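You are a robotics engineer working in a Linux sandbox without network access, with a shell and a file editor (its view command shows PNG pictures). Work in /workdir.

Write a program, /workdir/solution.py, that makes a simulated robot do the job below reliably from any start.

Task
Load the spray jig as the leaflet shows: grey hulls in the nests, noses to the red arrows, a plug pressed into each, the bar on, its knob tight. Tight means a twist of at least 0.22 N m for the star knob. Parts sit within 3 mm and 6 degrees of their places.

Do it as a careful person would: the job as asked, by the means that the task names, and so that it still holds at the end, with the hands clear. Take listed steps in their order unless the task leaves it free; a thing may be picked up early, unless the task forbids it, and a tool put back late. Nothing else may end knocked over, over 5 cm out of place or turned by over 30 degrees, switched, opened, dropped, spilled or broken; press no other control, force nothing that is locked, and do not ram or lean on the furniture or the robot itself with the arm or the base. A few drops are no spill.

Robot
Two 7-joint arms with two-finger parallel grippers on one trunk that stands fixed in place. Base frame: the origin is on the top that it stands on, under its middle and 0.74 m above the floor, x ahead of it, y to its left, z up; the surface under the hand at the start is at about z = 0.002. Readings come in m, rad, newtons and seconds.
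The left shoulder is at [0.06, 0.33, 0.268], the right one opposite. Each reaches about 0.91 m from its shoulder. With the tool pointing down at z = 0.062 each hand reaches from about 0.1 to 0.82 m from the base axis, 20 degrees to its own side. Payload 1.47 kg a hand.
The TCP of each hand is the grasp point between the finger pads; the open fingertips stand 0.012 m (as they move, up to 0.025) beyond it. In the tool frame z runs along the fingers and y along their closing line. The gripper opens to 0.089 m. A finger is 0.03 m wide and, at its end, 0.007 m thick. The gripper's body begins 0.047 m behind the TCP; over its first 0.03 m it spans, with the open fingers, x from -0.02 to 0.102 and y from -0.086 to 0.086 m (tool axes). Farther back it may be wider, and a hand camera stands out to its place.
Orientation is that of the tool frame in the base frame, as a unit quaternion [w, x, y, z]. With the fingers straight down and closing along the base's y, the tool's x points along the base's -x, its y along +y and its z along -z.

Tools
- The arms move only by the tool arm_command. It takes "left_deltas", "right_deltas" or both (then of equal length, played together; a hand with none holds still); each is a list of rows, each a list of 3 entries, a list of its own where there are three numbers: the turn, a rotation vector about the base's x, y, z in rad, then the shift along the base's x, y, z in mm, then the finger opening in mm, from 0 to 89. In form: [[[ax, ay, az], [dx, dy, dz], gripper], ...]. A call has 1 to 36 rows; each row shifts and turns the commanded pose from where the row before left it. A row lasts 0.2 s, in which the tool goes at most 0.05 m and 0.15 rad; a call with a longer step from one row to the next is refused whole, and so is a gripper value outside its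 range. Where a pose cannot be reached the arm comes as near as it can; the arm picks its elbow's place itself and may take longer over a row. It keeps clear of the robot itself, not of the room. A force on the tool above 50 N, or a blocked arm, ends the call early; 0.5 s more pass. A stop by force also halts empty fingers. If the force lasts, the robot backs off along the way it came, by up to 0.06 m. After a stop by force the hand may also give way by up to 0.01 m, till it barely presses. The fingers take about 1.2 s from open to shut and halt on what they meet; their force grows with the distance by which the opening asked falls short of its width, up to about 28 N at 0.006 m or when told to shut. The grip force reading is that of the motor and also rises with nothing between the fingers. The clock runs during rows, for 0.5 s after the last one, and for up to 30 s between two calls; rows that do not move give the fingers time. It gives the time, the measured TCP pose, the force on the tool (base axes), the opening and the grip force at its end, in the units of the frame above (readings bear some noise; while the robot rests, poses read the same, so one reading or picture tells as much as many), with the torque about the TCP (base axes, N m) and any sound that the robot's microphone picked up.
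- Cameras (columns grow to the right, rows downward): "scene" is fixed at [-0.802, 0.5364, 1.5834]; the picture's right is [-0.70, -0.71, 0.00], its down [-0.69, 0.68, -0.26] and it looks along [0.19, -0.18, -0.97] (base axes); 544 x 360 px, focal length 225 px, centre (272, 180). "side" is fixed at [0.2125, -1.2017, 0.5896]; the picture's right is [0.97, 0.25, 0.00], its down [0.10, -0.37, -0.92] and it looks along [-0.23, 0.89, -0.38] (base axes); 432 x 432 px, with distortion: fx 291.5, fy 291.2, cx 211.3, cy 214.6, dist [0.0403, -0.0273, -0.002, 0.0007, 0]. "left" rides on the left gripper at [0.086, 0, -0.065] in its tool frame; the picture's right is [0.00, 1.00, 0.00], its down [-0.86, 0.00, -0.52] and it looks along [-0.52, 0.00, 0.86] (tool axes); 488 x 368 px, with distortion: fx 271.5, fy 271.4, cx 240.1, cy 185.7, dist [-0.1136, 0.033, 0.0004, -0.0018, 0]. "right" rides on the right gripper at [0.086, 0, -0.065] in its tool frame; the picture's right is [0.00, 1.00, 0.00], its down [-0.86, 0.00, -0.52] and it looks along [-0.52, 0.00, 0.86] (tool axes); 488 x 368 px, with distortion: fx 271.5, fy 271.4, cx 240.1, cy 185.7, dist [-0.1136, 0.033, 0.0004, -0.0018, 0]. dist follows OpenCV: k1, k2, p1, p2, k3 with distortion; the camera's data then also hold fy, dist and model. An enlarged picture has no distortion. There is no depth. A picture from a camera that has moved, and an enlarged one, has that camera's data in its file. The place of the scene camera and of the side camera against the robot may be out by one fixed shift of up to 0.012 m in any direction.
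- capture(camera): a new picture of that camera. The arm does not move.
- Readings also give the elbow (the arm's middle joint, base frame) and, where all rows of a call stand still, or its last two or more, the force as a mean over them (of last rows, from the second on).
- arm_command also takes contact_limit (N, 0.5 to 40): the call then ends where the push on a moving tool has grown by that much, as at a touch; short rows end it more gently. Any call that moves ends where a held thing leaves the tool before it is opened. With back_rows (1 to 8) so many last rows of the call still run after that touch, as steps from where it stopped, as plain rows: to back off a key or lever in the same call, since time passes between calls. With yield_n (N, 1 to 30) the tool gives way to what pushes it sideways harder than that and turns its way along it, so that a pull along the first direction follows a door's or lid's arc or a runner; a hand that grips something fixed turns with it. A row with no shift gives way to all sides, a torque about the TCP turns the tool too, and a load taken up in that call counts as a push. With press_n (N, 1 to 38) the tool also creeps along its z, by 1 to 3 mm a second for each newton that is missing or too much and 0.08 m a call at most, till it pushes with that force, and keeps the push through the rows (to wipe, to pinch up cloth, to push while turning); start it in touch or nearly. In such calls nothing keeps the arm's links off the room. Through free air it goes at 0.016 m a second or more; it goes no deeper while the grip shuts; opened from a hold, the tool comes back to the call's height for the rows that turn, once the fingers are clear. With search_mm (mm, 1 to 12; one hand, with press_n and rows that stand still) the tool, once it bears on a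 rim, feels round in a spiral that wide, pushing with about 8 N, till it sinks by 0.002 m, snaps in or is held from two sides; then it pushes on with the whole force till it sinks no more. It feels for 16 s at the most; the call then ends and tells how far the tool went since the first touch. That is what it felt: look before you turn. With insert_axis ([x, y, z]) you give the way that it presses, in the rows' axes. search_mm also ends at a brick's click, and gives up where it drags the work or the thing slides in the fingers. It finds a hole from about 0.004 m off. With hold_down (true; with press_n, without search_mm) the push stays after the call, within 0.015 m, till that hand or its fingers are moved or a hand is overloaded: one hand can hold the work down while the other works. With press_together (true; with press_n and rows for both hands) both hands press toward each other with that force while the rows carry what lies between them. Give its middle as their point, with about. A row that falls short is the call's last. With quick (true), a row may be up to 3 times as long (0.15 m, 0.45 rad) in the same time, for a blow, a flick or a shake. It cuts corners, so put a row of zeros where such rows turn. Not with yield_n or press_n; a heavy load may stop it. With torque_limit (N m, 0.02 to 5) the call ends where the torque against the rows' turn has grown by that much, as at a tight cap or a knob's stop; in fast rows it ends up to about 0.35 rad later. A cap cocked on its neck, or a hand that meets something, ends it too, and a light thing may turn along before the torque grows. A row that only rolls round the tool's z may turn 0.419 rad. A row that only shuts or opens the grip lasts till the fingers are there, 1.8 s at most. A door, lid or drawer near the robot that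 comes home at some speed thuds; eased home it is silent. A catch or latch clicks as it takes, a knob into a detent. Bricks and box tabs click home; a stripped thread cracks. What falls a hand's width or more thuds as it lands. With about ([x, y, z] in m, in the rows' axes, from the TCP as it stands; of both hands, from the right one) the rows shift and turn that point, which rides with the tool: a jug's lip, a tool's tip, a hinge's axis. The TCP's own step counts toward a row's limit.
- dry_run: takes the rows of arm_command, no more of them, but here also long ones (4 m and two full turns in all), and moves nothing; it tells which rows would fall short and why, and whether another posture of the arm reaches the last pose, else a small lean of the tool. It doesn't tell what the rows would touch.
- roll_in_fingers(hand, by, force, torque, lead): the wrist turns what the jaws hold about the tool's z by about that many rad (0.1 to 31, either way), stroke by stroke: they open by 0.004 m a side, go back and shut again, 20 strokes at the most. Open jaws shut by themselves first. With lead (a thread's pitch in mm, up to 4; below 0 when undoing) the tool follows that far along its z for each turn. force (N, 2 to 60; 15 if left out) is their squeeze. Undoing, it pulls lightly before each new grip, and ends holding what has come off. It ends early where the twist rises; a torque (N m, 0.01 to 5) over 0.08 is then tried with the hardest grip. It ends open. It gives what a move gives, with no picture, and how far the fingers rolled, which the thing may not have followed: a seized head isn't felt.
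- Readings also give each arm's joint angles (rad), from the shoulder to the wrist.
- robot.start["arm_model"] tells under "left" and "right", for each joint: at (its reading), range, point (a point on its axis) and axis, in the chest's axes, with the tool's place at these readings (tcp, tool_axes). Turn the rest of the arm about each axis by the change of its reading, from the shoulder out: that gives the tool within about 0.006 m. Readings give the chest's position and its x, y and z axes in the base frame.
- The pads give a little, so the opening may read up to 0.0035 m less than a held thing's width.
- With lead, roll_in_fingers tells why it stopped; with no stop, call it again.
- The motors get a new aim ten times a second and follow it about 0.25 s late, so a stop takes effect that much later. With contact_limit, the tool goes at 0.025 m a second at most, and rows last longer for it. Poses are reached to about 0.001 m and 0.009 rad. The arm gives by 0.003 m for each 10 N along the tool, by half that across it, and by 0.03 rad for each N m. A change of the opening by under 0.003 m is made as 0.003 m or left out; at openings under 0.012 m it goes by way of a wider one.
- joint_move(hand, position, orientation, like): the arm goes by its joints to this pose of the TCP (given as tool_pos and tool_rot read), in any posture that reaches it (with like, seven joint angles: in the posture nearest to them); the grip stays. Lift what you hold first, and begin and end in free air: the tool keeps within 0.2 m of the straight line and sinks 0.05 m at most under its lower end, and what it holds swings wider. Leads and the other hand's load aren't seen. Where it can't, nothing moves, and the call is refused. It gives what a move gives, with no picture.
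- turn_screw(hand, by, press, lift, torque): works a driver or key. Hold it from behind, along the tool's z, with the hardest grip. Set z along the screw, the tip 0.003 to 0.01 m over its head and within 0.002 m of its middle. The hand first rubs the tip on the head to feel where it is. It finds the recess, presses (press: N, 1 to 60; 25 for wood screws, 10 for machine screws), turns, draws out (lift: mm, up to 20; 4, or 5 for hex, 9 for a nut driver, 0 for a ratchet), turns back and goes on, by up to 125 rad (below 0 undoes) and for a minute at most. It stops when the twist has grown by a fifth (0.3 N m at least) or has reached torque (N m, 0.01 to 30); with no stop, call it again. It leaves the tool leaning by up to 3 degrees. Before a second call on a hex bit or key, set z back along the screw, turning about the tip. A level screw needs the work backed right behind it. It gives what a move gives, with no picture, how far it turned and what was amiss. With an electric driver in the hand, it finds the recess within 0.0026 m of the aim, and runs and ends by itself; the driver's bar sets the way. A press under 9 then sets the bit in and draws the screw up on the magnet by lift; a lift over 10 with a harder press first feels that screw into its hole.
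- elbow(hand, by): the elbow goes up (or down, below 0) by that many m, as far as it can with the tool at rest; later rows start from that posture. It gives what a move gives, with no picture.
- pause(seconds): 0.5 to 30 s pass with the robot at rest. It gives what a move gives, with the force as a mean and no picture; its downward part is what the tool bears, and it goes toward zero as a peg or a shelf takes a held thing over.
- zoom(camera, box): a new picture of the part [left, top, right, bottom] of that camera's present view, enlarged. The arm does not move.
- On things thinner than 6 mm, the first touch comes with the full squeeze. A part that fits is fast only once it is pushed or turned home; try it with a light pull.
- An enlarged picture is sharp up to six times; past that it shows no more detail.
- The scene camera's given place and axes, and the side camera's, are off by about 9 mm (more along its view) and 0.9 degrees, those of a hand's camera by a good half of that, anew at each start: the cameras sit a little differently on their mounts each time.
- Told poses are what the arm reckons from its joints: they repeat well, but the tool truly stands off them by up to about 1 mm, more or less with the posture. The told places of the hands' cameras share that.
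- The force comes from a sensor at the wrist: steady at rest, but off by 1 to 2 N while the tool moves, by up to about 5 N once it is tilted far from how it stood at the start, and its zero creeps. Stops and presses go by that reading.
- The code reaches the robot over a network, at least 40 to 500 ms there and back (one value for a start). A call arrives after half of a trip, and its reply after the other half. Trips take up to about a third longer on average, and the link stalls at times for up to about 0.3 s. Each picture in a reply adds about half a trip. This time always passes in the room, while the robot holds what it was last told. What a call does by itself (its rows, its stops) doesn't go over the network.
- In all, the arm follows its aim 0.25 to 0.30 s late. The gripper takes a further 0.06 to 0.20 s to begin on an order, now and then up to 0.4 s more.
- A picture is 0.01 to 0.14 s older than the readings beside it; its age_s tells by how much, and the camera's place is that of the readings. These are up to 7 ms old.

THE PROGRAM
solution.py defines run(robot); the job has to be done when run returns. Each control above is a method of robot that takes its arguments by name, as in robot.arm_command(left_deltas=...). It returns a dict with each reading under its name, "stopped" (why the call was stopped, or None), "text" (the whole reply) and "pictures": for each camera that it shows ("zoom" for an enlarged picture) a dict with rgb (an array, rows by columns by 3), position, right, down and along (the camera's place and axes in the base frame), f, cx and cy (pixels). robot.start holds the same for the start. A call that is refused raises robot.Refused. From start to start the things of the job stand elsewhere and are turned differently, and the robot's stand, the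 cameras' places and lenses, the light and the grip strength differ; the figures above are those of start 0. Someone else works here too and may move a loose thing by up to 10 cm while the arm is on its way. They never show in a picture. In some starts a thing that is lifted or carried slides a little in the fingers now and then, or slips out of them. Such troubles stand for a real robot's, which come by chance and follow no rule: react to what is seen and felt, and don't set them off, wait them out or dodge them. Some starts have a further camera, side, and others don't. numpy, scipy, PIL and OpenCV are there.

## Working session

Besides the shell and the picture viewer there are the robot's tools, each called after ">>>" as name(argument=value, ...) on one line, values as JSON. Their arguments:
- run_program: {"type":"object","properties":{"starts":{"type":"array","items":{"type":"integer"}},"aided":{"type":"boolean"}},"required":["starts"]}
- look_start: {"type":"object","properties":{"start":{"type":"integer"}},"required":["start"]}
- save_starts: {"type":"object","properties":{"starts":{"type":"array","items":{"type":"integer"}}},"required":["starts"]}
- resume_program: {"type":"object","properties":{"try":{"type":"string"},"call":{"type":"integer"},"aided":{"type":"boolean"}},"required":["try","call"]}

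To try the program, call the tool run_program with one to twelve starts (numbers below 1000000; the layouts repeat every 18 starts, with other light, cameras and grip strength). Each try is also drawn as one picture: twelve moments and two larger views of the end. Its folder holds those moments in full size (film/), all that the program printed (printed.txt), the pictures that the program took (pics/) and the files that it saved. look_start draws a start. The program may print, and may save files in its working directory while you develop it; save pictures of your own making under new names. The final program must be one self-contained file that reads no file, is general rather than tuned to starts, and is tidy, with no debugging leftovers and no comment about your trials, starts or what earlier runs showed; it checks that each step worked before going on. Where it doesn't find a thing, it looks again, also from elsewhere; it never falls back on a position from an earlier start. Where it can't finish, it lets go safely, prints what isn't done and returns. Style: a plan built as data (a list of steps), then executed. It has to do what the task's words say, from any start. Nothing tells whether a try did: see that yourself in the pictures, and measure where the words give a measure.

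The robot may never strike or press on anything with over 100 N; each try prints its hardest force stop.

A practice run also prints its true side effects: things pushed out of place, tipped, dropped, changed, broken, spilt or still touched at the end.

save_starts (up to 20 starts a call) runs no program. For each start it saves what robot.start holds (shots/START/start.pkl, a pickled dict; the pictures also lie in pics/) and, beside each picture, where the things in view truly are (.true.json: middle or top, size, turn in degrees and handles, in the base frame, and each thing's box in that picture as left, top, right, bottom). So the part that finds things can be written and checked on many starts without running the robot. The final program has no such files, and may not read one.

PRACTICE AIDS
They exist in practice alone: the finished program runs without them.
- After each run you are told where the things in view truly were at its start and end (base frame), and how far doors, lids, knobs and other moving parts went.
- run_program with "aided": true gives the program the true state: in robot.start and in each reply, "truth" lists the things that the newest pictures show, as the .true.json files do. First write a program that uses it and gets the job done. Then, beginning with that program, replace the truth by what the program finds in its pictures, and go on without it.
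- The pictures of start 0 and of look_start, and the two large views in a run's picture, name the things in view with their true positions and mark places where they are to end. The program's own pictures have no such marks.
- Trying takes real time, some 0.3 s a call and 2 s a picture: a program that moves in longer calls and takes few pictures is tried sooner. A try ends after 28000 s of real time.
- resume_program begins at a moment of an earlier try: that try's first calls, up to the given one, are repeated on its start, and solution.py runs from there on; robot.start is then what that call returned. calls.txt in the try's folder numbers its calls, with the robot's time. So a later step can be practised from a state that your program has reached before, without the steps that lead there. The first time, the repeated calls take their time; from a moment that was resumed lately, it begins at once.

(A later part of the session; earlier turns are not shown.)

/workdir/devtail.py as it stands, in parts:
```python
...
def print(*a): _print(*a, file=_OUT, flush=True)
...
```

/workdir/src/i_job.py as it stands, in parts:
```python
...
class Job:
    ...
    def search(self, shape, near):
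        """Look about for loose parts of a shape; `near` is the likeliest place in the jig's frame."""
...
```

```bash
cd /workdir && for a in "034_start8 59 61" "032_start41 60 62"; do set -- $a; n=$(grep -n " pic$2 " runs/$1/dev.txt | cut -d: -f1); m=$(grep -n " pic$3 " runs/$1/dev.txt | cut -d: -f1); W=175 ./L $1 $n $m | grep -v "sight"; grep "CAL" runs/$1/dev.txt | cut -c1-120; echo; done; grep -h "fit nest_hull" runs/032*/dev.txt | sed -E 's/.*moved (\[[^]]*\]).*err (\[[^]]*\])/\1 \2/' | tr -s ' ' | paste - - - - 
```

```text
 #160 pic59 r look<regard<insert<load HELD plug [4.4 -0. 27.2] tilt 0 dyaw -8
 fit regard plug x1 [365.4 -110.5 78.5] yaw 29.7 up(0.2,-0.2,1.00) moved [-0.1 0.1 -0.2] agree [0.9] | true [0.365, -0.111, 0.088] yaw -68.0 tilt 0 err [0.5 0.5 -0.5]
 #161 222s r feel<sink<touch_down<insert [365.2 -109. 72.7] [-150.2 -12.1 -0.1] F[-0.1, -0.1, -0.2] w25.7 
 #162 224s r feel<touch_down<insert<load [365.2 -108.7 61.9] [-150.2 -12.1 -0.1] F[0.1, 0.0, 0.1] w25.7 TOUCH 
 #163 pic60 r look<regard<touch_down<insert HELD plug [4.7 -0.3 27.5] tilt 0 dyaw -8
 fit regard plug x1 [364.3 -108.6 25.2] yaw 29.7 up(0.2,-0.2,1.00) moved [-0.2 0.3 0.1] agree [0.68] | true [0.364, -0.109, 0.034] yaw -68.0 tilt 0 err [0.3 0.4 0.2]
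 #164 225s r set_fingers<release<press_plug<achieve [365.2 -108.8 61.8] [-150.2 -12.1 -0.1] F[-0.1, 0.0, -0.3] w36.4 
 #165 227s r follow<rise_or_fall<rise<release [365. -109. 105.1] [-150.2 -12. -0.1] F[-0.1, 0.0, 0.0] w36.4 
 #166 228s r set_fingers<prod<press_plug<achieve [365. -108.9 105. ] [-150.2 -12. -0.1] F[-0.1, -0.1, 0.0] w0.0 
 #167 229s r swing<travel<prod<press_plug [364.9 -109.1 102. ] [-144.4 0. -0.1] F[-0.2, 0.0, -0.1] w0.0 
 #168 231s r feel<sink<prod<press_plug [364.7 -110. 74.9] [-144. 0. -0.1] F[-0.1, -0.1, -0.1] w0.0 
 #169 233s r feel<prod<press_plug<achieve [365. -110.2 68.2] [-144. 0. -0.1] F[-0.5, -0.1, 1.2] w0.0 TOUCH 
 #170 236s r push<prod<press_plug<achieve [365.8 -109.8 66.8] [-144. 0. -0.1] F[-0.3, 0.3, 20.1] w0.0 {'heard': 'snap'}
 #171 237s r push<prod<press_plug<achieve [361.6 -112.7 67.1] [-144. -0.9 -0.1] F[-0.1, 0.0, 3.3] w0.0 
 #172 238s r follow<rise_or_fall<rise<prod [361.1 -113.2 101.5] [-144. -1.1 -0.1] F[-0.4, 0.2, 0.0] w0.0 
 PROD 0.9 snap 
Done: plug in hull 4
 #173 240s r swing<travel<park<use [349.9 -419.9 250. ] [162.6 -0. -0.1] F[-0.2, -0.1, -0.3] w0.0 
 #174 244s l swing<travel<look_at<overlook [293.9 310.1 234.2] [-113.3 23.1 -0.1] F[0.2, -0.2, 0.0] w61.2 
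 #175 pic61 l look<look_at<overlook<lookouts 
      CAL [ 81.8   3.  -58.1] [2.2 9.  8.4] [365.0 10.2 -0.3] yaw 179.8 up(0.0,0.0,1.00) res [0.1 0.1 0.  0.1 0.1 0.1 0.
      CAL [ 90.9   0.2 -75.9] [ 5.5  0.4 12.2] [364.5 10.3 -0.5] yaw 179.9 up(0.0,0.0,1.00) res [0.1 0.1 0.1 0.  0.2 0.1

 #170 pic60 l look<regard<insert<load HELD plug [12.2 0.4 25.5] tilt 2 dyaw 1
 fit regard plug x1 [365.1 5.6 78.2] yaw -60.2 up(0.3,0.1,1.00) moved [-0.4 -0.2 0.3] agree [0.76] | true [0.365, 0.006, 0.088] yaw -149.0 tilt 2 err [0.1 -0.3 -0.8]
 #171 266s l feel<sink<touch_down<insert [362.9 7. 73.8] [119.6 -21.6 0. ] F[0.0, -0.3, 0.2] w26.0 
 #172 268s l feel<touch_down<insert<load [363.8 6.6 63.3] [119.7 -21.6 0.2] F[-0.4, 0.2, 1.4] w26.0 TOUCH 
 #173 pic61 l look<regard<touch_down<insert HELD plug [11.8 0.5 25.8] tilt 2 dyaw 1
 fit regard plug x1 [364.4 4.4 25.4] yaw -60.2 up(-0.1,0.3,1.00) moved [-0.5 -0.1 0.4] agree [0.53] | true [0.364, 0.005, 0.035] yaw -149.0 tilt 2 err [0.4 -0.6 -0.6]
 #174 270s l set_fingers<release<press_plug<achieve [363.7 6.6 63.2] [119.8 -21.8 -0.4] F[-0.2, -0.3, 0.4] w36.7 
 #175 272s l follow<rise_or_fall<rise<release [363.1 6.7 106.2] [119.8 -22. -0.3] F[-0.2, -0.3, 0.4] w36.7 
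 #176 273s l set_fingers<prod<press_plug<achieve [363.1 6.6 106.1] [119.8 -22. -0.3] F[-0.3, -0.2, 0.4] w0.0 
 #177 275s l swing<travel<prod<press_plug [364.9 5.5 101.9] [133. 0. -0.3] F[-0.2, -0.1, 0.1] w0.0 
 #178 277s l feel<sink<prod<press_plug [364.6 5.5 75.2] [133.4 0. 0.4] F[-0.2, 0.0, 0.1] w0.0 
 #179 279s l feel<prod<press_plug<achieve [365.1 4.8 68. ] [133.4 0. 0.4] F[-0.1, 0.1, 0.8] w0.0 TOUCH 
 #180 282s l push<prod<press_plug<achieve [365.1 5. 66.7] [133.5 0.1 -0. ] F[0.1, -0.3, 21.5] w0.0 {'heard': 'snap'}
 #181 283s l push<prod<press_plug<achieve [361.4 8.3 67.1] [133.5 -0.7 0.1] F[1.2, -1.1, 2.4] w0.0 
 #182 285s l follow<rise_or_fall<rise<prod [361.7 8.3 101.3] [133.5 -0.9 0. ] F[-0.1, 0.0, 0.1] w0.0 
 PROD 1.1 snap 
Done: plug in hull 2
 #183 288s l swing<travel<look_at<overlook [263.1 316.7 244.9] [175.5 23.1 0.1] F[-0.1, 0.2, 0.2] w0.0 
 #184 pic62 l look<look_at<overlook<lookouts 
      CAL [ 92.6   6.1 -68.5] [-1.4  3.6  1. ] [365.1 -40.3 -0.5] yaw -179.9 up(0.0,0.0,1.00) res [0.1 0.1 0.1 0.1 0.1 0
      CAL [ 86.4   3.2 -65.9] [  4.4 -13.2   0.7] [364.7 -40.8 -0.4] yaw 179.7 up(0.0,0.0,1.00) res [0.2 0.3 0.2 0.3 0.2

[ 0.8 -0.1 0. ] [ 0.9 0.6 -0.1]	[-0.2 -0.2 0. ] [ 0.9 -0.5 -0.1]	[-0.5 -0.2 0. ] [-0.7 -0.2 -0. ]	[ 0.8 -0.3 0. ] [ 0.6 -0.2 -0. ]
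[0.2 0.4 0. ] [-0.8 0.1 -0.4]	[ 0.6 -0.2 0. ] [-0.3 -0.5 -0.4]	[ 0.2 -0.7 0. ] [-1. 0. -0.5]	[0.2 0.1 0. ] [-0.1 0.9 -0.5]
[ 0.9 -0.7 0. ] [-0.4 -0.1 -0.2]	[ 0.1 -0.1 0. ] [-1.2 0.7 -0.2]	[ 0.4 -0.2 0. ] [-0.8 -0.4 -0.4]	[0.2 0.2 0. ] [ 0.1 0.1 -0.4]
[ 0.5 -0. 0. ] [ 0.3 0.3 -0.1]	[0.8 0.4 0. ] [ 0.4 -0.3 -0.1]	[0.2 0.3 0. ] [ 0.1 0. -0.6]	[ 0.1 -0.3 0. ] [ 0. -0.6 -0.6]
[-0.2 0.1 -0. ] [ 0.7 -0.8 -0.7]	[ 0.5 -0.4 0. ] [ 0.8 -1.3 -0.7]	[ 0.4 -0.1 0. ] [ 0.5 0.6 -0.7]	[ 1.5 -0.1 -0. ] [ 0.8 -0.3 -0.7]
[ 0.3 -0.5 0. ] [-0.4 -0. 0.4]	[-0.2 0.1 0. ] [ 0.3 -0.4 0.4]	[ 1.1 -0.4 0. ] [ 0.6 0.5 -0.8]	[-0. -0.2 0. ] [-0.7 -0.3 -0.8]
[ 0.2 -0.8 0. ] [-0.3 1.2 -0.2]	[ 0.2 -0.2 -0. ] [-0.4 0.7 -0.2]	[-0.2 0. 0. ] [-0.5 0. -0.6]	[0.6 0.8 0. ] [ 0.1 0.8 -0.6]
[0.7 0.2 0. ] [ 0.1 -0. -0.5]	[ 1. -0.3 0. ] [ 0.4 -0.5 -0.5]	[-0.1 0.1 0. ] [-0.2 0.1 -0.5]	[ 2.7 -0.3 0. ] [ 8.5 -0.3 -2.5]
[ 0.7 -0.2 0. ] [-0.5 -0.2 -0.5]			
```

```bash
cd /workdir && cat > q9.py <<'EOF'
import re,glob,sys,numpy as np
for run in sys.argv[1:]:
    A=[]
    for d in sorted(glob.glob(f'runs/{run}*')):
        ls=[l for l in open(d+'/dev.txt') if re.search(r'#\d+ \d+s',l)]
        def pos(l): return np.array(re.search(r'\[(.*?)\]',l)[1].split(),float)
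        def att(l): return np.array(re.findall(r'\[(.*?)\]',l)[1].split(),float)
        for i,l in enumerate(ls):
            if 'push<' in l and 'push<' not in ls[i-1]:
                y=np.radians(att(l)[0]); R=np.array([[np.cos(y),np.sin(y),0],[-np.sin(y),np.cos(y),0],[0,0,1]])
                A.append(np.r_[R@(pos(l)-pos(ls[i-1])),R@(pos(ls[i+1])-pos(l)),R@(pos(ls[i+2])-pos(ls[i+1])),att(l)[0]])
    A=np.array(A); np.set_printoptions(precision=1,suppress=True,linewidth=150)
    print(run,len(A)); print(np.percentile(A[:,:9],(0,10,50,90,100),axis=0))
    if run==sys.argv[-1]: print(A[np.argsort(-np.hypot(A[:,3],A[:,4]))][:10])
EOF
python3 q9.py 028 031 032; grep -n -B3 -A12 "def push" old/src_v3/*.py old/src_v4/*.py | cut -d- -f3- | head -50; grep -n -A14 "def prod\|def press_plug" old/src_v3/*job*.py | head -60 | cut -c1-150
```

```text
028 0
274:    def prod(self, arm, spot, force):
275-        """Push down on a spot with the shut fingertips; how far above it they stop, and the sound."""
276-        arm.set_fingers(0)
277-        spot = spot + UP * fingertip(0)
278-        tool = arm.travel([stance(spot, arm.easy_yaw(spot) + swing) for swing in (0, 1, -1)], self.blocks())
279-        arm.follow(raised(tool, 10 * MM))
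280-        reply = arm.feel(raised(tool, -10 * MM), force, 1 * MM)
281-        height = (arm.tool - tool)[2, 3]
282-        arm.follow(arm.aloft(tool))
283-        print("      PROD", height, reply.get("heard"))
284-        return height, reply.get("heard", "")
285-
286-    def note(self, shape, seat):
287-        self.seated[shape, round(seat[1, 3], 2)], self.lost = seat, None
288-
--
301:    def press_plug(self, y):
302-        seat = frame((self.seated[HULL, round(y, 2)][0, 3], y, 0.0242))
303-        arm = self.load(PLUG, raised(seat, 1.4 * MM), (0.05, np.sign(y) * 0.35, 0))
304-        self.release(arm)
305-        for force in (22, 32):
306-            height, sound = self.prod(arm, carry(arm.jig @ seat, UP * PLUG.size[2]), force)
307-            if "snap" in sound:
308-                break
309-        else:
310-            if abs(height) > 1.5 * MM:
311-                raise Trouble("the plug has not gone home")
312-        self.note(PLUG, seat)
313-
314-    def lay_bar(self):
315-        seat = frame((0, 0, 0.043), turn(z=np.pi / 2))Traceback (most recent call last):
  File "/workdir/q9.py", line 13, in <module>
    print(run,len(A)); print(np.percentile(A[:,:9],(0,10,50,90,100),axis=0))
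                                           ~^^^^^^
IndexError: too many indices for array: array is 1-dimensional, but 2 were indexed
```

```bash
cd /workdir && ls && wc -l src/*.py && cat src/g_arm.py
```

```text
L
R
S
a.png
a_bar.png
a_hull.png
a_knob.png
a_plug.png
b.png
build.py
d0.npy
dev.py
devtail.py
drops.py
ed.py
geo.py
m1.png
m2.png
mont.py
o1.txt
o2.txt
old
pics
pm.py
q1.py
q2.pkl
q2.py
q3.py
q4.py
q5.npy
q5.py
q6.py
q7.py
q8.py
q9.py
runs
shots
solution.py
src
start0
t1.py
t2.py
t_ba.py
t_cal.py
t_clut.py
t_d.py
t_f.py
t_j.py
t_lay.py
t_list.py
t_m.py
t_mont.py
t_n.py
t_or.py
t_plan.py
t_rec.py
t_tum.py
t_w.py
vt.py
x1.py
x2.py
x3.py
x4.py
x_drop.py
   99 src/a_geometry.py
  133 src/b_view.py
  133 src/c_fit.py
   66 src/d_shapes.py
  112 src/e_find.py
  111 src/e_tumbled.py
   85 src/f_room.py
  259 src/g_arm.py
  129 src/h_grasp.py
  517 src/i_job.py
 1644 total
# ---------------------------------------------------------------- the arms

DOWN = np.diag([-1.0, 1.0, -1.0])
WIDE = 0.089                # the widest opening
TRAVEL = 0.078              # nothing on the bench but the leaflet stands this high


class Dropped(Trouble):
    """The held part has left the fingers."""

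    def __init__(self, shape):
        super().__init__(f"the {shape.name} slipped out of the fingers")
        self.shape = shape


def stance(position, yaw, lean=0.0):
    """A pose of the tool. Its camera faces along `yaw`; `lean` tips it toward straight down."""
    return frame(position, turn(z=yaw) @ turn(y=lean) @ DOWN)


def told_pose(picture):
    axes = np.column_stack([picture["right"], picture["down"], picture["along"]])
    return frame(picture["position"], Rotation.from_matrix(axes).as_matrix())


class Linkage:
    """An arm's kinematics, from the model that the robot gives."""

    def __init__(self, start, name):
        model = start["arm_model"][name]
        chest = frame(start["chest position"], np.transpose(start["chest axes"]))
        self.zero, self.limits = np.array(model["at"]), np.array(model["range"])
        self.points = carry(chest, model["point"])
        self.axes = unit(np.array(model["axis"]) @ chest[:3, :3].T)
        self.tool = chest @ frame(model["tcp"], np.transpose(model["tool_axes"]))
        self.shoulder = self.points[0]
        self.side = np.sign(self.shoulder[1])

    def place(self, angles):
        """The tool's pose, and a point and the axis of each joint."""
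        pose, points, axes = np.eye(4), [], []
        for point, axis, change in zip(self.points, self.axes, angles - self.zero):
            points.append(carry(pose, point))
            axes.append(pose[:3, :3] @ axis)
            spin = cv2.Rodrigues(axis * change)[0]
            pose = pose @ frame(point - spin @ point, spin)
        return pose @ self.tool, np.array(points), np.array(axes)

    def twist(self, tool):
        """About how far the last joint is from its middle, where the camera is on the outside."""
        return wrap(heading(tool[:3, 1]) + np.pi / 2 - heading(tool[:3, 3] - self.shoulder))

    def solve(self, tool):
        """The angles for a pose with the elbow straight up, or None if they are out of range."""
        bearing = heading(carry(tool, (0, 0, -0.2)) - self.shoulder)
        angles = np.array([-self.side * bearing, -0.2, 0, 2.3, 0, 1, self.side * self.twist(tool)])
        for _ in range(25):
            pose, points, axes = self.place(angles)
            spin = cv2.Rodrigues(tool[:3, :3] @ pose[:3, :3].T)[0][:, 0]
            miss = np.r_[(tool - pose)[:3, 3], 0.2 * spin]
            if np.linalg.norm(miss) < 0.3 * MM:
                angles[6] = wrap(angles[6])
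                spare = np.minimum(angles - self.limits[:, 0], self.limits[:, 1] - angles)
                return angles if spare.min() > 0.06 else None
            slope = np.c_[np.cross(axes, pose[:3, 3] - points), 0.2 * axes]
            slope[2] = 0
            step = slope @ np.linalg.solve(slope.T @ slope + 1e-4 * np.eye(6), miss)
            angles += step / max(1, 2 * abs(step).max())
        return None


class Arm:
    def __init__(self, robot, name):
        self.robot, self.name = robot, name
        self.linkage = Linkage(robot.start, name)
        self.shoulder, self.side = self.linkage.shoulder, self.linkage.side
        self.other = None           # the robot's other arm
        self.jig = None             # the jig's pose as this arm reckons it
        self.held = None            # the shape in the fingers
        self.grip = None            # its pose in the tool frame
        self.read(robot.start)
        self.asked = self.opening
        self.aim = self.tool        # the commanded pose, from which the next rows start
        self.mount = np.linalg.inv(self.tool) @ told_pose(robot.start["pictures"][name])
        self.camera = self.mount    # the camera's true pose in the tool frame, once calibrated
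        self.gains = CREAM / np.percentile(robot.start["pictures"][name]["rgb"], 90)

    def read(self, reply):
        w, x, y, z = reply[f"{self.name}_tool_rot"]
        self.tool = frame(reply[f"{self.name}_tool_pos"], Rotation.from_quat([x, y, z, w]).as_matrix())
        self.opening = reply[f"{self.name}_gripper_width"]
        self.angles = np.array(reply[f"{self.name}_joint angles"])
        if reply["stopped"]:
            self.aim = self.tool
        if self.held and (self.opening < 6 * MM or "left the tool" in (reply["stopped"] or "")):
            shape, self.held = self.held, None
            self.aim = self.tool
            raise Dropped(shape)
        return reply

    def look(self):
        """Take a picture. It tells the tool's orientation more finely than the readings do."""
        picture = self.robot.capture(camera=self.name)["pictures"][self.name]
        self.tool = frame(self.tool[:3, 3], told_pose(picture)[:3, :3] @ self.mount[:3, :3].T)
        return View(picture, self.tool, self.opening, self.camera, self.gains)

    # ------------------------------------------------------------ short, straight moves

    def rows(self, goal, step, spin):
        here, rows = self.aim, []
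        way = np.linalg.norm((goal - here)[:3, 3])
        count = int(max(way / step, angle_between(here, goal) / spin)) + 1
        for pose in [between(here, goal, (index + 1) / count) for index in range(count)]:
            rotation = Rotation.from_matrix(pose[:3, :3] @ here[:3, :3].T).as_rotvec().round(3)
            shift = ((pose - here)[:3, 3] / MM).round(1)
            here = frame(here[:3, 3] + shift * MM, turn(*rotation) @ here[:3, :3])
            rows.append([rotation.tolist(), shift.tolist(), self.asked / MM])
        return rows

    def rest(self, count):
        return [[[0, 0, 0], [0, 0, 0], self.asked / MM]] * count

    def command(self, rows, **options):
        for first in range(0, len(rows), 36):
            deltas = {f"{self.name}_deltas": rows[first:first + 36]}
            reply = self.read(self.robot.arm_command(**deltas, **options))
            if reply["stopped"]:
                break
        return reply

    def arrive(self, goal, reply):
        if reply["stopped"] or np.linalg.norm((self.tool - goal)[:3, 3]) > 8 * MM:
            self.aim = self.tool
            raise Trouble(f"the {self.name} arm did not get there ({reply['stopped']})")
        self.aim = between(goal, self.tool, 0.4)            # each reading scatters a little

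    def follow(self, goal):
        """Move straight through free air."""
        self.arrive(goal, self.command(self.rows(goal, 0.02, 0.1) + self.rest(2)))

    def feel(self, goal, force, step=4 * MM):
        """Move slowly till the goal is reached or the push has grown by that force."""
        reply = self.command(self.rows(goal, step, 0.05) + self.rest(1), contact_limit=force)
        if not reply["stopped"]:
            self.arrive(goal, reply)

    def sink(self, goal):
        """Go down among things, none of which should be in the way."""
        self.feel(goal, 5, 5 * MM)
        if np.linalg.norm((self.tool - goal)[:3, 3]) > 3 * MM:
            raise Trouble(f"the {self.name} hand met something on its way down")

    def rise(self):
        self.rise_or_fall(self.aloft(self.aim))

    def push(self, force):
        """Press along the fingers, with no push to the sides, and ease off; the sound it made."""
        replies = [self.command(self.rest(count), press_n=newtons, yield_n=1)
                   for count, newtons in ((10, force), (4, 1))]
        self.aim = self.tool
        return " ".join(reply.get("heard") or "" for reply in replies)

    def roll(self, by, **options):
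        """Screw with the fingers; True if the thing was so tight that it did not turn."""
        reply = self.read(self.robot.roll_in_fingers(hand=self.name, by=by, force=15, **options))
        self.asked, self.aim = self.opening, self.tool
        return "twist" in (reply["stopped"] or "") and abs(reply["fingers rolled"]) < 0.3

    def set_fingers(self, opening):
        opening = min(opening, WIDE)
        if opening != self.asked:
            self.asked = opening
            self.command(self.rest(1))

    # ------------------------------------------------------------ long moves, by the joints

    def bulk(self):
        """Points all over the hand and its load, in the tool frame."""
        load = [carry(self.grip, self.held.cloud)] if self.held else []
        return np.vstack([finger_points(self.opening), body_points(self.opening), *load])

    def links(self, angles):
        """The arm in a posture, as an obstacle for the other."""
        tool, joints, _ = self.linkage.place(angles)
        chain = [joints[1], joints[3], joints[5], carry(tool, (0, 0, -0.04))]
        return [rod(*ends, 0.07) for ends in zip(chain, chain[1:])]

    def aloft(self, tool, height=TRAVEL):
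        """That pose, raised if need be so that the hand and its load are above that height."""
        return raised(tool, max(0, height - carry(tool, self.bulk())[:, 2].min()))

    def link_room(self, angles, blocks):
        """The free distance round the elbow, the forearm and the wrist."""
        joints = self.linkage.place(angles)[1]
        forearm = np.linspace(joints[3], joints[4], 6)
        return (clearances(forearm, blocks) - np.linspace(0.11, 0.07, 6)).min()

    def posture(self, tool, blocks):
        """The joint angles for a pose, or None if the arm can't safely take it."""
        angles = self.linkage.solve(tool)
        return angles if angles is not None and self.link_room(angles, blocks) > 0 else None

    def passes(self, first, last, blocks):
        """Whether the arm stays in free air, or at least gets no nearer to things, on the way."""
        bulk, room = self.bulk(), []
        for angles in np.linspace(first, last, 4 + int(8 * abs(last - first).max())):
            points = carry(self.linkage.place(angles)[0], bulk)
            room.append(min(self.link_room(angles, blocks), points[:, 2].min() - 0.06,
                            clearances(points, blocks).min() - 8 * MM))
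        return min(room) >= min(0, room[0] - 1 * MM)

    def routes(self, goal, blocks):
        """The ways to swing over to a goal, each a list of poses with their joint angles."""
        spot = self.shoulder * (1, 1, 0) + (0.27, -0.15 * self.side, 0)
        hub = stance(spot, self.easy_yaw(spot))
        for lift, detour in product((0, 0.02, 0.06, 0.12), ([], [hub])):
            poses = [self.aloft(pose, TRAVEL + lift) for pose in (self.aim, *detour, goal)]
            first = self.angles if poses[0][2, 3] < self.aim[2, 3] + 0.01 else self.linkage.solve(poses[0])
            postures = [first] + [self.posture(pose, blocks) for pose in poses[1:]]
            if all(angles is not None for angles in postures) and all(
                    self.passes(*leg, blocks) for leg in zip(postures, postures[1:])):
                yield list(zip(poses, postures))

    def travel(self, goals, blocks):
        """Go up and across to the first of these poses that can be reached; return it."""
        blocks = blocks + self.other.links(self.other.angles)
        for goal in goals:
            if self.posture(self.aloft(goal), blocks) is None:
                continue
            for route in islice(self.routes(goal, blocks), 3):
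                self.rise_or_fall(route[0][0])
                if all(self.swing(*station) for station in route[1:]):
                    self.rise_or_fall(self.aloft(goal))
                    return goal
        raise Trouble(f"the {self.name} arm can't get there")

    def rise_or_fall(self, goal):
        if abs(goal - self.aim)[2, 3] > 3 * MM:
            self.follow(goal)

    def swing(self, goal, angles):
        """Go to a pose in that posture; False if the robot finds itself in the way."""
        x, y, z, w = Rotation.from_matrix(goal[:3, :3]).as_quat().tolist()
        try:
            reply = self.robot.joint_move(hand=self.name, position=goal[:3, 3].tolist(),
                                          orientation=[w, x, y, z], like=angles.tolist())
        except self.robot.Refused:
            return False
        self.arrive(goal, self.read(reply))
        return True

    def easy_yaw(self, position):
        """The yaw that has the wrist in the middle of its range."""
        return heading(position - self.shoulder) + np.pi

    def outlook(self, spot, distance, swing, lean):
        """A pose from which the camera sees a spot at that distance, clear of the fingers."""
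        tool = stance(spot, self.easy_yaw(spot) + swing, lean)
        return tool @ frame(-self.camera[:3, 3] - distance * turn(y=-23 * DEG) @ UP)
```

```bash
cd /workdir && cat src/i_job.py
```

```text
# ---------------------------------------------------------------- the job

ATTEMPTS = 16               # at each step; setting a part down to take it anew is one
PITCH = 1.25                # of the stud's thread, in mm


def calibrate(sightings, camera, jig):
    """Correct the camera's mount and the jig's pose by the arrows seen: (view, pixel, arrow)."""
    def corrected(state):
        return (camera @ frame(state[3:6], turn(*state[:3])),
                frame(jig[:3, 3] + state[6:9], turn(z=state[9]) @ jig[:3, :3]))

    def misses(state):
        mount, pose = corrected(state)
        rows = []
        for view, pixel, arrow in sightings:
            view.remount(mount)
            place = carry(pose, arrow)
            rows.append((view.cast(pixel, place[2])[0] - place)[:2] / (0.3 * MM))
        return np.r_[np.ravel(rows), state / ([0.015] * 3 + [0.008] * 3 + [1, 1, 1 * MM, 1])]

    result = least_squares(misses, np.zeros(10), loss="soft_l1", x_scale=0.01)
    if np.median(abs(result.fun[:-10])) > 2:
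        raise Trouble("the views of the arrows don't agree")
    return corrected(result.x)


def cheapest(options):
    """Tuples in the order of their first entries, which are costs."""
    return sorted(options, key=lambda option: option[0])


def strain(twist):
    """The cost of having the wrist turned that far from its middle."""
    return (wrap(twist) / 2.2) ** 4


class Job:
    def __init__(self, robot):
        self.robot = robot
        self.arms = left, right = Arm(robot, "left"), Arm(robot, "right")
        left.other, right.other = right, left
        self.arm = None         # the one at work; the other is parked
        self.jig = CRAMPED
        self.views = []         # all views over the bench, oldest first
        self.loose = []         # (shape, pose) of the parts that lie about
        self.seated = []        # (shape, pose in the jig's frame) of those in their places
        self.shaken = set()     # the shapes of which a part may have tumbled
        self.troubles = 0       # how often the present step has failed
        self.last = None        # where its part was last known to be
        self.failed = []        # (arm, the tool's pose) of the grasps that have not worked in it
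        self.used = []          # the spots on which its part has been set aside

    # ------------------------------------------------------------ arms and views

    def blocks(self, but=None):
        parts = self.loose + [(shape, self.jig @ pose) for shape, pose in self.seated]
        bases = [column(frame(arm.shoulder * (1, 1, 0)), 0.34, 0.06) for arm in self.arms]
        return fixtures(self.jig) + bases + [block_of(*part) for part in parts if part[1] is not but]

    def parking(self, arm):
        spot = np.array([0.35, self.jig[1, 3] + 0.43 * arm.side, 0.25])
        return stance(spot, arm.easy_yaw(spot))

    def park(self, arm):
        if apart(arm.tool[:3, 3], self.parking(arm)[:3, 3]) > 0.02:
            arm.travel([self.parking(arm)], self.blocks())

    def use(self, arm):
        if arm is not self.arm:
            self.park(arm.other)
        self.arm = arm
        return arm

    def look_at(self, arm, spot, distance, angles):
        """Take a picture of a spot from the first (swing, lean) that the arm can reach."""
        poses = [arm.outlook(spot, distance, swing * DEG, lean * DEG) for swing, lean in angles]
        self.use(arm).travel(poses, self.blocks())
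        self.views.append(arm.look())
        return self.views[-1]

    def overlook(self, arm, spot, distance):
        """Look down on a spot; from another side each time the step has failed twice more."""
        swings = np.roll((0, 60, -60), self.troubles // 2)
        return self.look_at(arm, spot, distance, [(s, lean) for lean in (23, 5, -15) for s in swings])

    # ------------------------------------------------------------ the jig

    def find_jig(self, arm):
        known = [other.jig[:3, 3] for other in self.arms if other.jig is not None]
        for spot in known + list(box((0.3, 0.2, 0.4), (0.05, -0.15, 0.25), [0])):
            with suppress(Trouble):
                view = self.overlook(arm, spot, 0.38)
                if spot_jig(view):
                    return view
        raise Trouble("the jig's arrows are nowhere to be seen")

    def learn_jig(self, name):
        """Look at the arrows from several sides, for the jig's pose and the camera's mount."""
        arm = next(arm for arm in self.arms if arm.name == name)
        views = [self.find_jig(arm)]
        self.jig = jig = spot_jig(views[0])[0]
        for y, swing, lean, distance in ((0.08, -90, 15, 0.24), (0, 0, 0, 0.2), (-0.08, 90, 15, 0.24)):
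            angles = [(swing, lean), (0.6 * swing, lean), (0.6 * swing, -10)]
            views.append(self.look_at(arm, carry(jig, (0.053, y * arm.side, PLATE)), distance, angles))
        sightings = []
        for view in views:
            for seen in spot_arrows(view):
                gaps = np.linalg.norm(carry(jig, ARROWS) - seen, axis=1)
                if gaps.min() < 0.025:
                    sightings.append((view, view.project(seen), ARROWS[gaps.argmin()]))
        if len(sightings) < 10:
            raise Trouble("too few of the arrows were seen")
        arm.camera, arm.jig = calibrate(sightings, arm.camera, jig)
        self.jig = arm.jig
        plate = views[0].sample(views[0].rgb, carry(arm.jig, box((-0.03, 0, 0.03), NESTS, [PLATE]))[None])
        arm.gains = arm.gains * CREAM / np.median(plate[0], axis=0)

    # ------------------------------------------------------------ finding parts

    def is_loose(self, shape, pose, view):
        """False for what is in its place already, off the bench, or a picture on the leaflet."""
        middle = carry(pose, shape.middle)
        x, y, _ = carry(np.linalg.inv(self.jig), middle)
        if x < LEAFLET - (0.015 if abs(y) < 0.29 else 0.12) or middle[0] < -0.05 or not WALL < y < BOXES:
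            return False
        if clearances(middle[None], MAST)[0] < 0.012:
            return False
        seats = [carry(self.jig @ seat, shape.middle) for other, seat in self.seated if other is shape]
        return all(apart(view.cast(view.project(middle), seat[2])[0], seat) > 0.015 for seat in seats)

    def survey(self, view):
        """Bring the list of loose parts up to date with those that a view shows upright."""
        self.loose = [part for part in self.loose if not view.shows(part[1][:3, 3])[0]]
        for shape in SPOTTERS:
            found = [pose for pose in sight(shape, view) if self.is_loose(shape, pose, view)]
            self.loose += [(shape, pose) for pose in found]

    def in_view(self, shape, view):
        return [pose for kind, pose in self.loose if kind is shape and view.shows(pose[:3, 3])[0]]

    def lookouts(self, hints):
        """(arm, view) over each hinted spot and then over all the bench, but for what has been seen."""
        grid = carry(self.jig, box((-0.1, 0.04, 0.18, 0.3), np.linspace(-0.49, 0.49, 8), [0]))
        views = []
        for spot in hints + sorted(grid, key=lambda spot: apart(spot, hints[0])):
            if np.any([view.shows(spot + ring(0.08, 0, 8)) for view in views], axis=0).all():
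                continue
            for arm in sorted(self.arms, key=lambda arm: apart(arm.shoulder, spot) - 0.1 * (arm is self.arm)):
                try:
                    views.append(self.overlook(arm, spot, 0.34))
                except Trouble:
                    continue
                yield arm, views[-1]
                break

    def traces(self, shape, view):
        """Where a view has a part's colour, leaving out the things that are known to have it too."""
        others = [(self.jig @ seat, shape.solids) for other, seat in self.seated if other is shape]
        others += [(pose, [box(*zip(np.subtract(low, radius), np.add(high, radius)))])
                   for pose, low, high, radius in MAST]
        if shape is PLUG:
            others += [(self.jig @ frame(arrow), [ring(0.012, 0, 8)]) for arrow in ARROWS]
        return evidence(shape, view, others)

    def examine(self, arm, shape, view, near, examined):
        """Look from two more sides at what may be parts in a view; the pose of the first that is."""
        blobs = [(2, pose) for pose in self.in_view(shape, view)]
        blobs += spot_blobs(shape, view, self.traces(shape, view))
        blobs = [(2 * apart(rough[:3, 3], near) - clearness, rough) for clearness, rough in blobs
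                 if self.is_loose(shape, rough, view)]
        for _, rough in cheapest(blobs)[:3]:
            spot, views = carry(rough, shape.middle), [view]
            if any(apart(spot, other) < 0.025 for other in examined):
                continue
            examined.append(spot)
            for side in (1, -1):
                angles = [(side * swing, lean) for lean in (-30, -15, 5) for swing in (50, 30, 75, 0)]
                end = spot + rough[:3, 0] * 0.1 * side * (shape is BAR)
                with suppress(Trouble):
                    views.append(self.look_at(arm, end, 0.2, angles))
            pose = resolve(shape, rough, views, [self.traces(shape, view) for view in views])
            if pose is not None and len(views) > 1 and self.is_loose(shape, pose, view):
                self.loose = [(kind, other) for kind, other in self.loose if kind is not shape
                              or apart(carry(other, shape.middle), spot) > 0.5 * shape.size[1] + 0.008]
                self.loose.append((shape, pose))
                return [pose]
        return []

    def search(self, shape, near):
        """Look about for loose parts of a shape; `near` is the likeliest place in the jig's frame."""
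        hints = [self.last] * (self.last is not None) + [carry(self.jig, near)]
        hints += [pose[:3, 3] for kind, pose in self.loose if kind is shape]
        examined = []
        for arm, view in self.lookouts(hints):
            self.survey(view)
            if shape in self.shaken or self.troubles > 1:
                found = self.examine(arm, shape, view, hints[0], examined)
            else:
                found = self.in_view(shape, view)
            if found:
                return found
        self.shaken.add(shape)
        raise Trouble(f"no loose {shape.name} is to be seen")

    # ------------------------------------------------------------ picking up

    def placings(self, arm, shape, grip, pose):
        """The poses of the tool that bring a part so gripped to a pose, handiest first."""
        blocks, opening = self.blocks(), HOLDS[shape].width + LOOSE
        tools = [pose @ np.linalg.inv(grip) for pose in alike(shape, pose)]
        for tool in sorted(tools, key=lambda tool: abs(arm.linkage.twist(tool))):
            if elbow_room(tool, opening, blocks) > 1 * MM and arm.posture(tool, blocks) is not None:
                yield tool

    def can_seat(self, arm, shape, grip, seat):
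        return (tilt(grip) > np.pi - HOLDS[shape].lean
                and any(True for _ in self.placings(arm, shape, grip, self.jig @ seat)))

    def effort(self, arm, tool):
        """The cost of an arm's taking a pose for a grasp."""
        fails = sum(3 if angle_between(tool, pose) < 15 * DEG else 0.7 for other, pose in self.failed
                    if arm is other and np.linalg.norm((tool - pose)[:3, 3]) < 0.02)
        return (strain(arm.linkage.twist(tool)) + 4 * apart(arm.shoulder, tool[:3, 3])
                + 0.3 * (arm is not self.arm) + fails)

    def choose(self, shape, parts, seat):
        """The handiest (arm, part, grasp), counting what it takes to seat the part after it."""
        options = [(grasp.cost + self.effort(arm, grasp.tool), arm, part, grasp)
                   for part in parts for grasp in grasps(shape, part) for arm in self.arms]
        parked = {arm: arm.links(arm.linkage.solve(self.parking(arm))) for arm in self.arms}
        least, best = np.inf, None
        for cost, arm, part, grasp in cheapest(options):
            if cost >= least:
                break
            blocks = self.blocks(but=part) + parked[arm.other]
            way = [raised(grasp.tool, by, grasp.back) for by in (0, 0.035, 0.075)]
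            room = min(elbow_room(tool, grasp.opening, blocks) for tool in way)
            cost += max(0, 4 * MM - room) / MM
            if cost < least and room > -2 * MM and all(arm.posture(tool, blocks) is not None for tool in way):
                if upright(part) and not self.can_seat(arm, shape, np.linalg.inv(grasp.tool) @ part, seat):
                    cost += REGRASP
                if cost < least and any(arm.routes(way[1], blocks)):
                    least, best = cost, (arm, part, grasp)
        if best is None:
            raise Trouble(f"the {shape.name} is out of reach")
        return best

    def track(self, shape, part, views):
        """Refine a part's pose with a further view, which has to show it where it was."""
        view = views[-1]
        if not upright(part):
            hits, area = tally(shape, part, [view], [self.traces(shape, view)])
            if hits < 0.1 * area:
                raise Trouble(f"the {shape.name} is not where it was seen")
            return part
        if len(views) == 1:
            part = fit(shape, part, views, lying(shape), reach=6 * MM)
        moved = fit(shape, part, [view], lying(shape))
        if not confirms(view, shape, moved) or apart(moved[:3, 3], part[:3, 3]) > 5 * MM:
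            raise Trouble(f"the {shape.name} is not where it was seen")
        return fit(shape, part, views, lying(shape))

    def pick(self, shape, parts, seat):
        """Take one of these parts, looking at it anew each time the hand has come nearer.
        Return the arm, and whether the part stood upright."""
        arm, seen, grasp = self.choose(shape, parts, seat)
        held_at = np.linalg.inv(seen) @ grasp.tool
        self.last = carry(seen, shape.middle) * (1, 1, 0)
        self.failed.append((arm, grasp.tool))
        self.use(arm).set_fingers(grasp.opening)
        arm.travel([raised(grasp.tool, 0.035, grasp.back)], self.blocks())
        views = [arm.look()]
        part = self.track(shape, seen, views)
        for by in (25 * MM, 0):
            arm.sink(raised(part @ held_at, by, grasp.back))
            views.append(arm.look())
            part = self.track(shape, part, views)
        arm.set_fingers(0)
        if abs(arm.opening - grasp.width) > 5 * MM:
            raise Trouble(f"the fingers did not shut on the {shape.name}")
        self.loose = [other for other in self.loose if other[1] is not seen]
        arm.held, arm.grip = shape, centred(shape, np.linalg.inv(arm.tool) @ part)
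        self.failed.pop()
        arm.rise()
        self.regard(arm)
        return arm, upright(part)

    def regard(self, arm):
        """Look at the held part, and take note if it has slid in the fingers."""
        shape, view = arm.held, arm.look()
        was = arm.tool @ arm.grip
        slack = (1 * MM, 0.5 * MM, 5 * MM, 0.005, 0.05, 0.01 * bool(shape.period))
        now = fit(shape, was, [view], slack, turn(z=heading(arm.tool[:3, 1]) + np.pi / 2))
        before, after = (agreement(shape, pose, view) for pose in (was, now))
        if stray(shape, now, was) > 1.2 * MM and after > before + 0.15:
            arm.grip = np.linalg.inv(arm.tool) @ now

    # ------------------------------------------------------------ putting down

    def release(self, arm, back=0.0):
        """Open the fingers, draw them back that far along themselves, and rise."""
        arm.held = None
        arm.set_fingers(arm.opening + LOOSE)
        self.last = arm.tool[:3, 3] * (1, 1, 0)
        if back:
            arm.feel(arm.aim @ frame((0, 0, -back)), 8)
        arm.rise()

    def touch_down(self, arm, pose, free):
        """Lower the held part onto a pose, by feel from `free` above it; how far short it stops."""
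        arm.sink(raised(pose, free) @ np.linalg.inv(arm.grip))
        arm.feel(raised(pose, -5 * MM) @ np.linalg.inv(arm.grip), 4, 2 * MM)
        self.regard(arm)
        return (arm.tool @ arm.grip - pose)[2, 3]

    def insert(self, arm, seat):
        """Set the held part on its seat, feeling for the way in wherever it catches."""
        shape, seating = arm.held, SEATINGS[arm.held]
        pose = arm.travel(self.placings(arm, shape, arm.grip, arm.jig @ seat), self.blocks()) @ arm.grip
        self.regard(arm)
        short = self.touch_down(arm, pose, seating.free)
        for depth, moves in seating.stages:
            tries = iter([pose @ move for move in moves])
            while short > depth:
                pose = next(tries, None)
                if pose is None:
                    raise Trouble(f"the {shape.name} does not go onto its seat")
                arm.follow(raised(arm.aim, 2 * MM))
                short = self.touch_down(arm, pose, short + 2 * MM)
        if short < -3 * MM:
            raise Trouble(f"the {shape.name} has missed its seat")

    def spare_spots(self, arm, shape):
        """(cost, pose) of places for a part that are bare, open all round, handy and not used yet."""
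        blocks, footprint = self.blocks(), (shape.cloud - shape.middle) * (1, 1, 0) + UP * 0.01
        grid = carry(self.jig, box(np.arange(-0.14, 0.26, 0.02), np.arange(-0.42, 0.43, 0.02), [FLOOR]))
        spots = []
        for clutter, pose in bare_spots(shape, grid[abs(apart(grid.T, arm.shoulder) - 0.39) < 0.14], self.views):
            spots.append((10 * clutter + 5 * abs(apart(pose[:3, 3], arm.shoulder) - 0.36)
                          + sum(apart(pose[:3, 3], used) < 0.03 for used in self.used), pose))
        room = clearances(np.array([pose[:3, 3] + UP * 0.12 for _, pose in spots]), blocks)
        spots = cheapest((cost + 25 * max(0, 0.18 - free), pose) for (cost, pose), free in zip(spots, room))
        return islice((spot for spot in spots if clearances(carry(spot[1], footprint), blocks).min() > 0.02), 400)

    def put_aside(self, arm):
        """Set the held part down on a bare spot, as well as its grip allows, to take it anew."""
        shape, blocks = arm.held, self.blocks() + arm.other.links(arm.other.angles)
        ways = cheapest(landings(shape, arm.grip, arm.opening))[:10]
        options = []
        for (more, spot), (cost, way), flip in product(self.spare_spots(arm, shape), ways, (1, -1)):
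            tool = spot @ np.diag([flip, flip, 1, 1]) @ way
            # A round part on its side is best taken with the camera toward its top.
            top = (tool @ arm.grip)[:3, 2] * (1, 1, 0) * (shape in ROUND)
            later = np.linalg.norm(top) * strain(heading(top) - heading(tool[:3, 3] - arm.shoulder))
            options.append((cost + more + strain(arm.linkage.twist(tool)) + later, tool))
        tools = (tool for _, tool in cheapest(options)
                 if elbow_room(tool, arm.opening + LOOSE, blocks) > 5 * MM and arm.posture(tool, blocks) is not None)
        self.set_down(arm, arm.travel(tools, blocks))

    def set_down(self, arm, tool):
        """Lower the held part till it touches, which should be at that pose of the tool; let go."""
        self.shaken.add(arm.held)
        self.used.append(carry(tool @ arm.grip, arm.held.middle))
        arm.feel(raised(tool, -10 * MM), 4)
        self.release(arm, back=0.04)

    def load(self, shape, parts, seat):
        """Fetch one of these parts and set it on its seat; return the arm, still holding it."""
        arm, stood = self.pick(shape, parts, seat)
        if not (stood and self.can_seat(arm, shape, arm.grip, seat)):
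            raise Trouble(f"the {shape.name} has to be set down and taken anew")
        self.insert(arm, seat)
        return arm

    def prod(self, arm, spot, force=0):
        """Touch a spot from above with the shut fingertips, and press on it if a force is given.
        Return how far above it they end, and the sound."""
        arm.set_fingers(0)
        spot = spot + UP * fingertip(0)
        tool = arm.travel([stance(spot, arm.easy_yaw(spot) + swing) for swing in (0, 1, -1)], self.blocks())
        arm.sink(raised(tool, 9 * MM))
        arm.feel(raised(tool, -6 * MM), 3.5, 2 * MM)
        sound = arm.push(force) if force else ""
        height = (arm.tool - tool)[2, 3]
        arm.rise()
        return height, sound

    # ------------------------------------------------------------ the steps

    def nest_hull(self, y):
        seat = frame((0, y, PLATE))
        arm = self.load(HULL, self.search(HULL, (-0.05, np.sign(y) * 0.35, 0)), seat)
        self.release(arm)
        view = arm.look()
        pose = fit(HULL, arm.jig @ seat, [view], (5 * MM, 5 * MM, 0, 0, 0, 0.1))
        if not confirms(view, HULL, pose) or apart(pose[:3, 3], carry(arm.jig, seat[:3, 3])) > 2.2 * MM:
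            self.shaken.add(HULL)
            raise Trouble("the hull does not sit in its nest")
        self.seated.append((HULL, np.linalg.inv(arm.jig) @ pose))

    def press_plug(self, y):
        hull = min((pose for shape, pose in self.seated if shape is HULL), key=lambda pose: abs(pose[1, 3] - y))
        seat = frame((hull[0, 3], y, 0.0242))
        arm = self.load(PLUG, self.search(PLUG, (0.05, np.sign(y) * 0.35, 0)), raised(seat, 1.4 * MM))
        self.release(arm)
        try:
            for force in (22, 32):
                height, sound = self.prod(arm, carry(arm.jig @ seat, UP * PLUG.size[2]), force)
                if "snap" in sound:
                    break
            else:
                if abs(height) > 1.5 * MM:
                    raise Trouble("the plug has not gone home")
        except Trouble:
            self.shaken.add(PLUG)
            raise
        self.seated.append((PLUG, seat))

    def lay_bar(self):
        seat = frame((0, 0, 0.0425), turn(z=np.pi / 2))
        parts = self.search(BAR, (-0.13, 0, 0))
        if not any(stray(BAR, pose, self.jig @ seat) < 4 * MM for pose in alike(BAR, parts[0])):
            arm = self.load(BAR, parts, seat)
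            self.release(arm)
            view = arm.look()
            hits, area = tally(BAR, arm.jig @ seat, [view], [self.traces(BAR, view)])
            if hits < 0.65 * area:
                self.shaken.add(BAR)
                raise Trouble("the bar does not sit on its posts")
        self.seated.append((BAR, seat))

    def screw_knob(self):
        seat = frame((0, 0, 0.055))
        arm = self.load(KNOB, self.search(KNOB, (0.15, 0, 0)), raised(seat, 7 * MM))
        arm.held, self.last = None, self.jig[:3, 3]
        self.shaken.add(KNOB)
        for _ in range(6):
            if tight := arm.roll(25, lead=PITCH, torque=0.32):
                break
            shallow = (arm.tool - arm.jig @ seat)[2, 3] - 0.036     # as when it has slid in the fingers
            if shallow > 3 * MM:
                arm.feel(raised(arm.aim, -shallow), 4)
        spot, opening = arm.tool[:3, 3], arm.opening
        arm.rise()
        height, _ = self.prod(arm, carry(arm.jig @ seat, UP * KNOB.size[2]))
        there = height > -4 * MM
        if there and tight and height < 2.2 * MM:
            self.seated.append((KNOB, seat))
            return
        if there:
            arm.set_fingers(opening)
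            arm.sink(arm.travel([stance(spot, arm.easy_yaw(spot))], self.blocks()))
            for _ in range(2):
                arm.roll(-22, lead=-PITCH)
            self.release(arm)
        raise Trouble("the knob has not run down its thread and come tight")

    def clear_hands(self):
        for arm in self.arms:
            self.park(arm)

    # ------------------------------------------------------------ carrying out the plan

    def make_ready(self):
        """Get the working hand empty and up above the things on the bench."""
        arm = self.arm
        if arm and arm.held:
            arm.rise()
            self.put_aside(arm)
        elif arm and arm.opening > arm.asked + 5 * MM:
            self.release(arm)
        elif arm:
            arm.rise()

    def achieve(self, step):
        """Try a step till it has worked; False if it does not."""
        self.last, self.failed, self.used = None, [], []
        for self.troubles in range(ATTEMPTS):
            try:
                self.make_ready()
                step.action(self, *step.arguments)
                return True
            except (Trouble, self.robot.Refused) as trouble:
                print(f"{step.goal}: {trouble}")
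                if isinstance(trouble, Dropped):
                    self.shaken.add(trouble.shape)
                    self.last = self.arm.tool[:3, 3] * (1, 1, 0)
        return False

    def give_up(self):
        """Let go safely and take the hands away."""
        with suppress(Trouble, self.robot.Refused):
            self.make_ready()
        with suppress(Trouble, self.robot.Refused):
            if self.arm and self.arm.held:
                self.set_down(self.arm, raised(self.arm.aim, -carry(self.arm.aim, self.arm.bulk())[:, 2].min()))
            self.clear_hands()


Step = namedtuple("Step", "goal action arguments")
PLAN = ([Step(f"jig located with the {name} camera", Job.learn_jig, (name,)) for name in ("right", "left")]
        + [Step(f"hull in nest {n + 1}", Job.nest_hull, (NESTS[n],)) for n in (1, 0, 2, 3)]
        + [Step(f"plug in hull {n + 1}", Job.press_plug, (NESTS[n],)) for n in (2, 3, 1, 0)]
        + [Step("bar on its posts", Job.lay_bar, ()),
           Step("knob tight", Job.screw_knob, ()),
           Step("hands clear", Job.clear_hands, ())])


def run(robot):
    job = Job(robot)
    for index, step in enumerate(PLAN):
        if not job.achieve(step):
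            job.give_up()
            print("Not done:", "; ".join(step.goal for step in PLAN[index:]))
            return
        print("Done:", step.goal)
```

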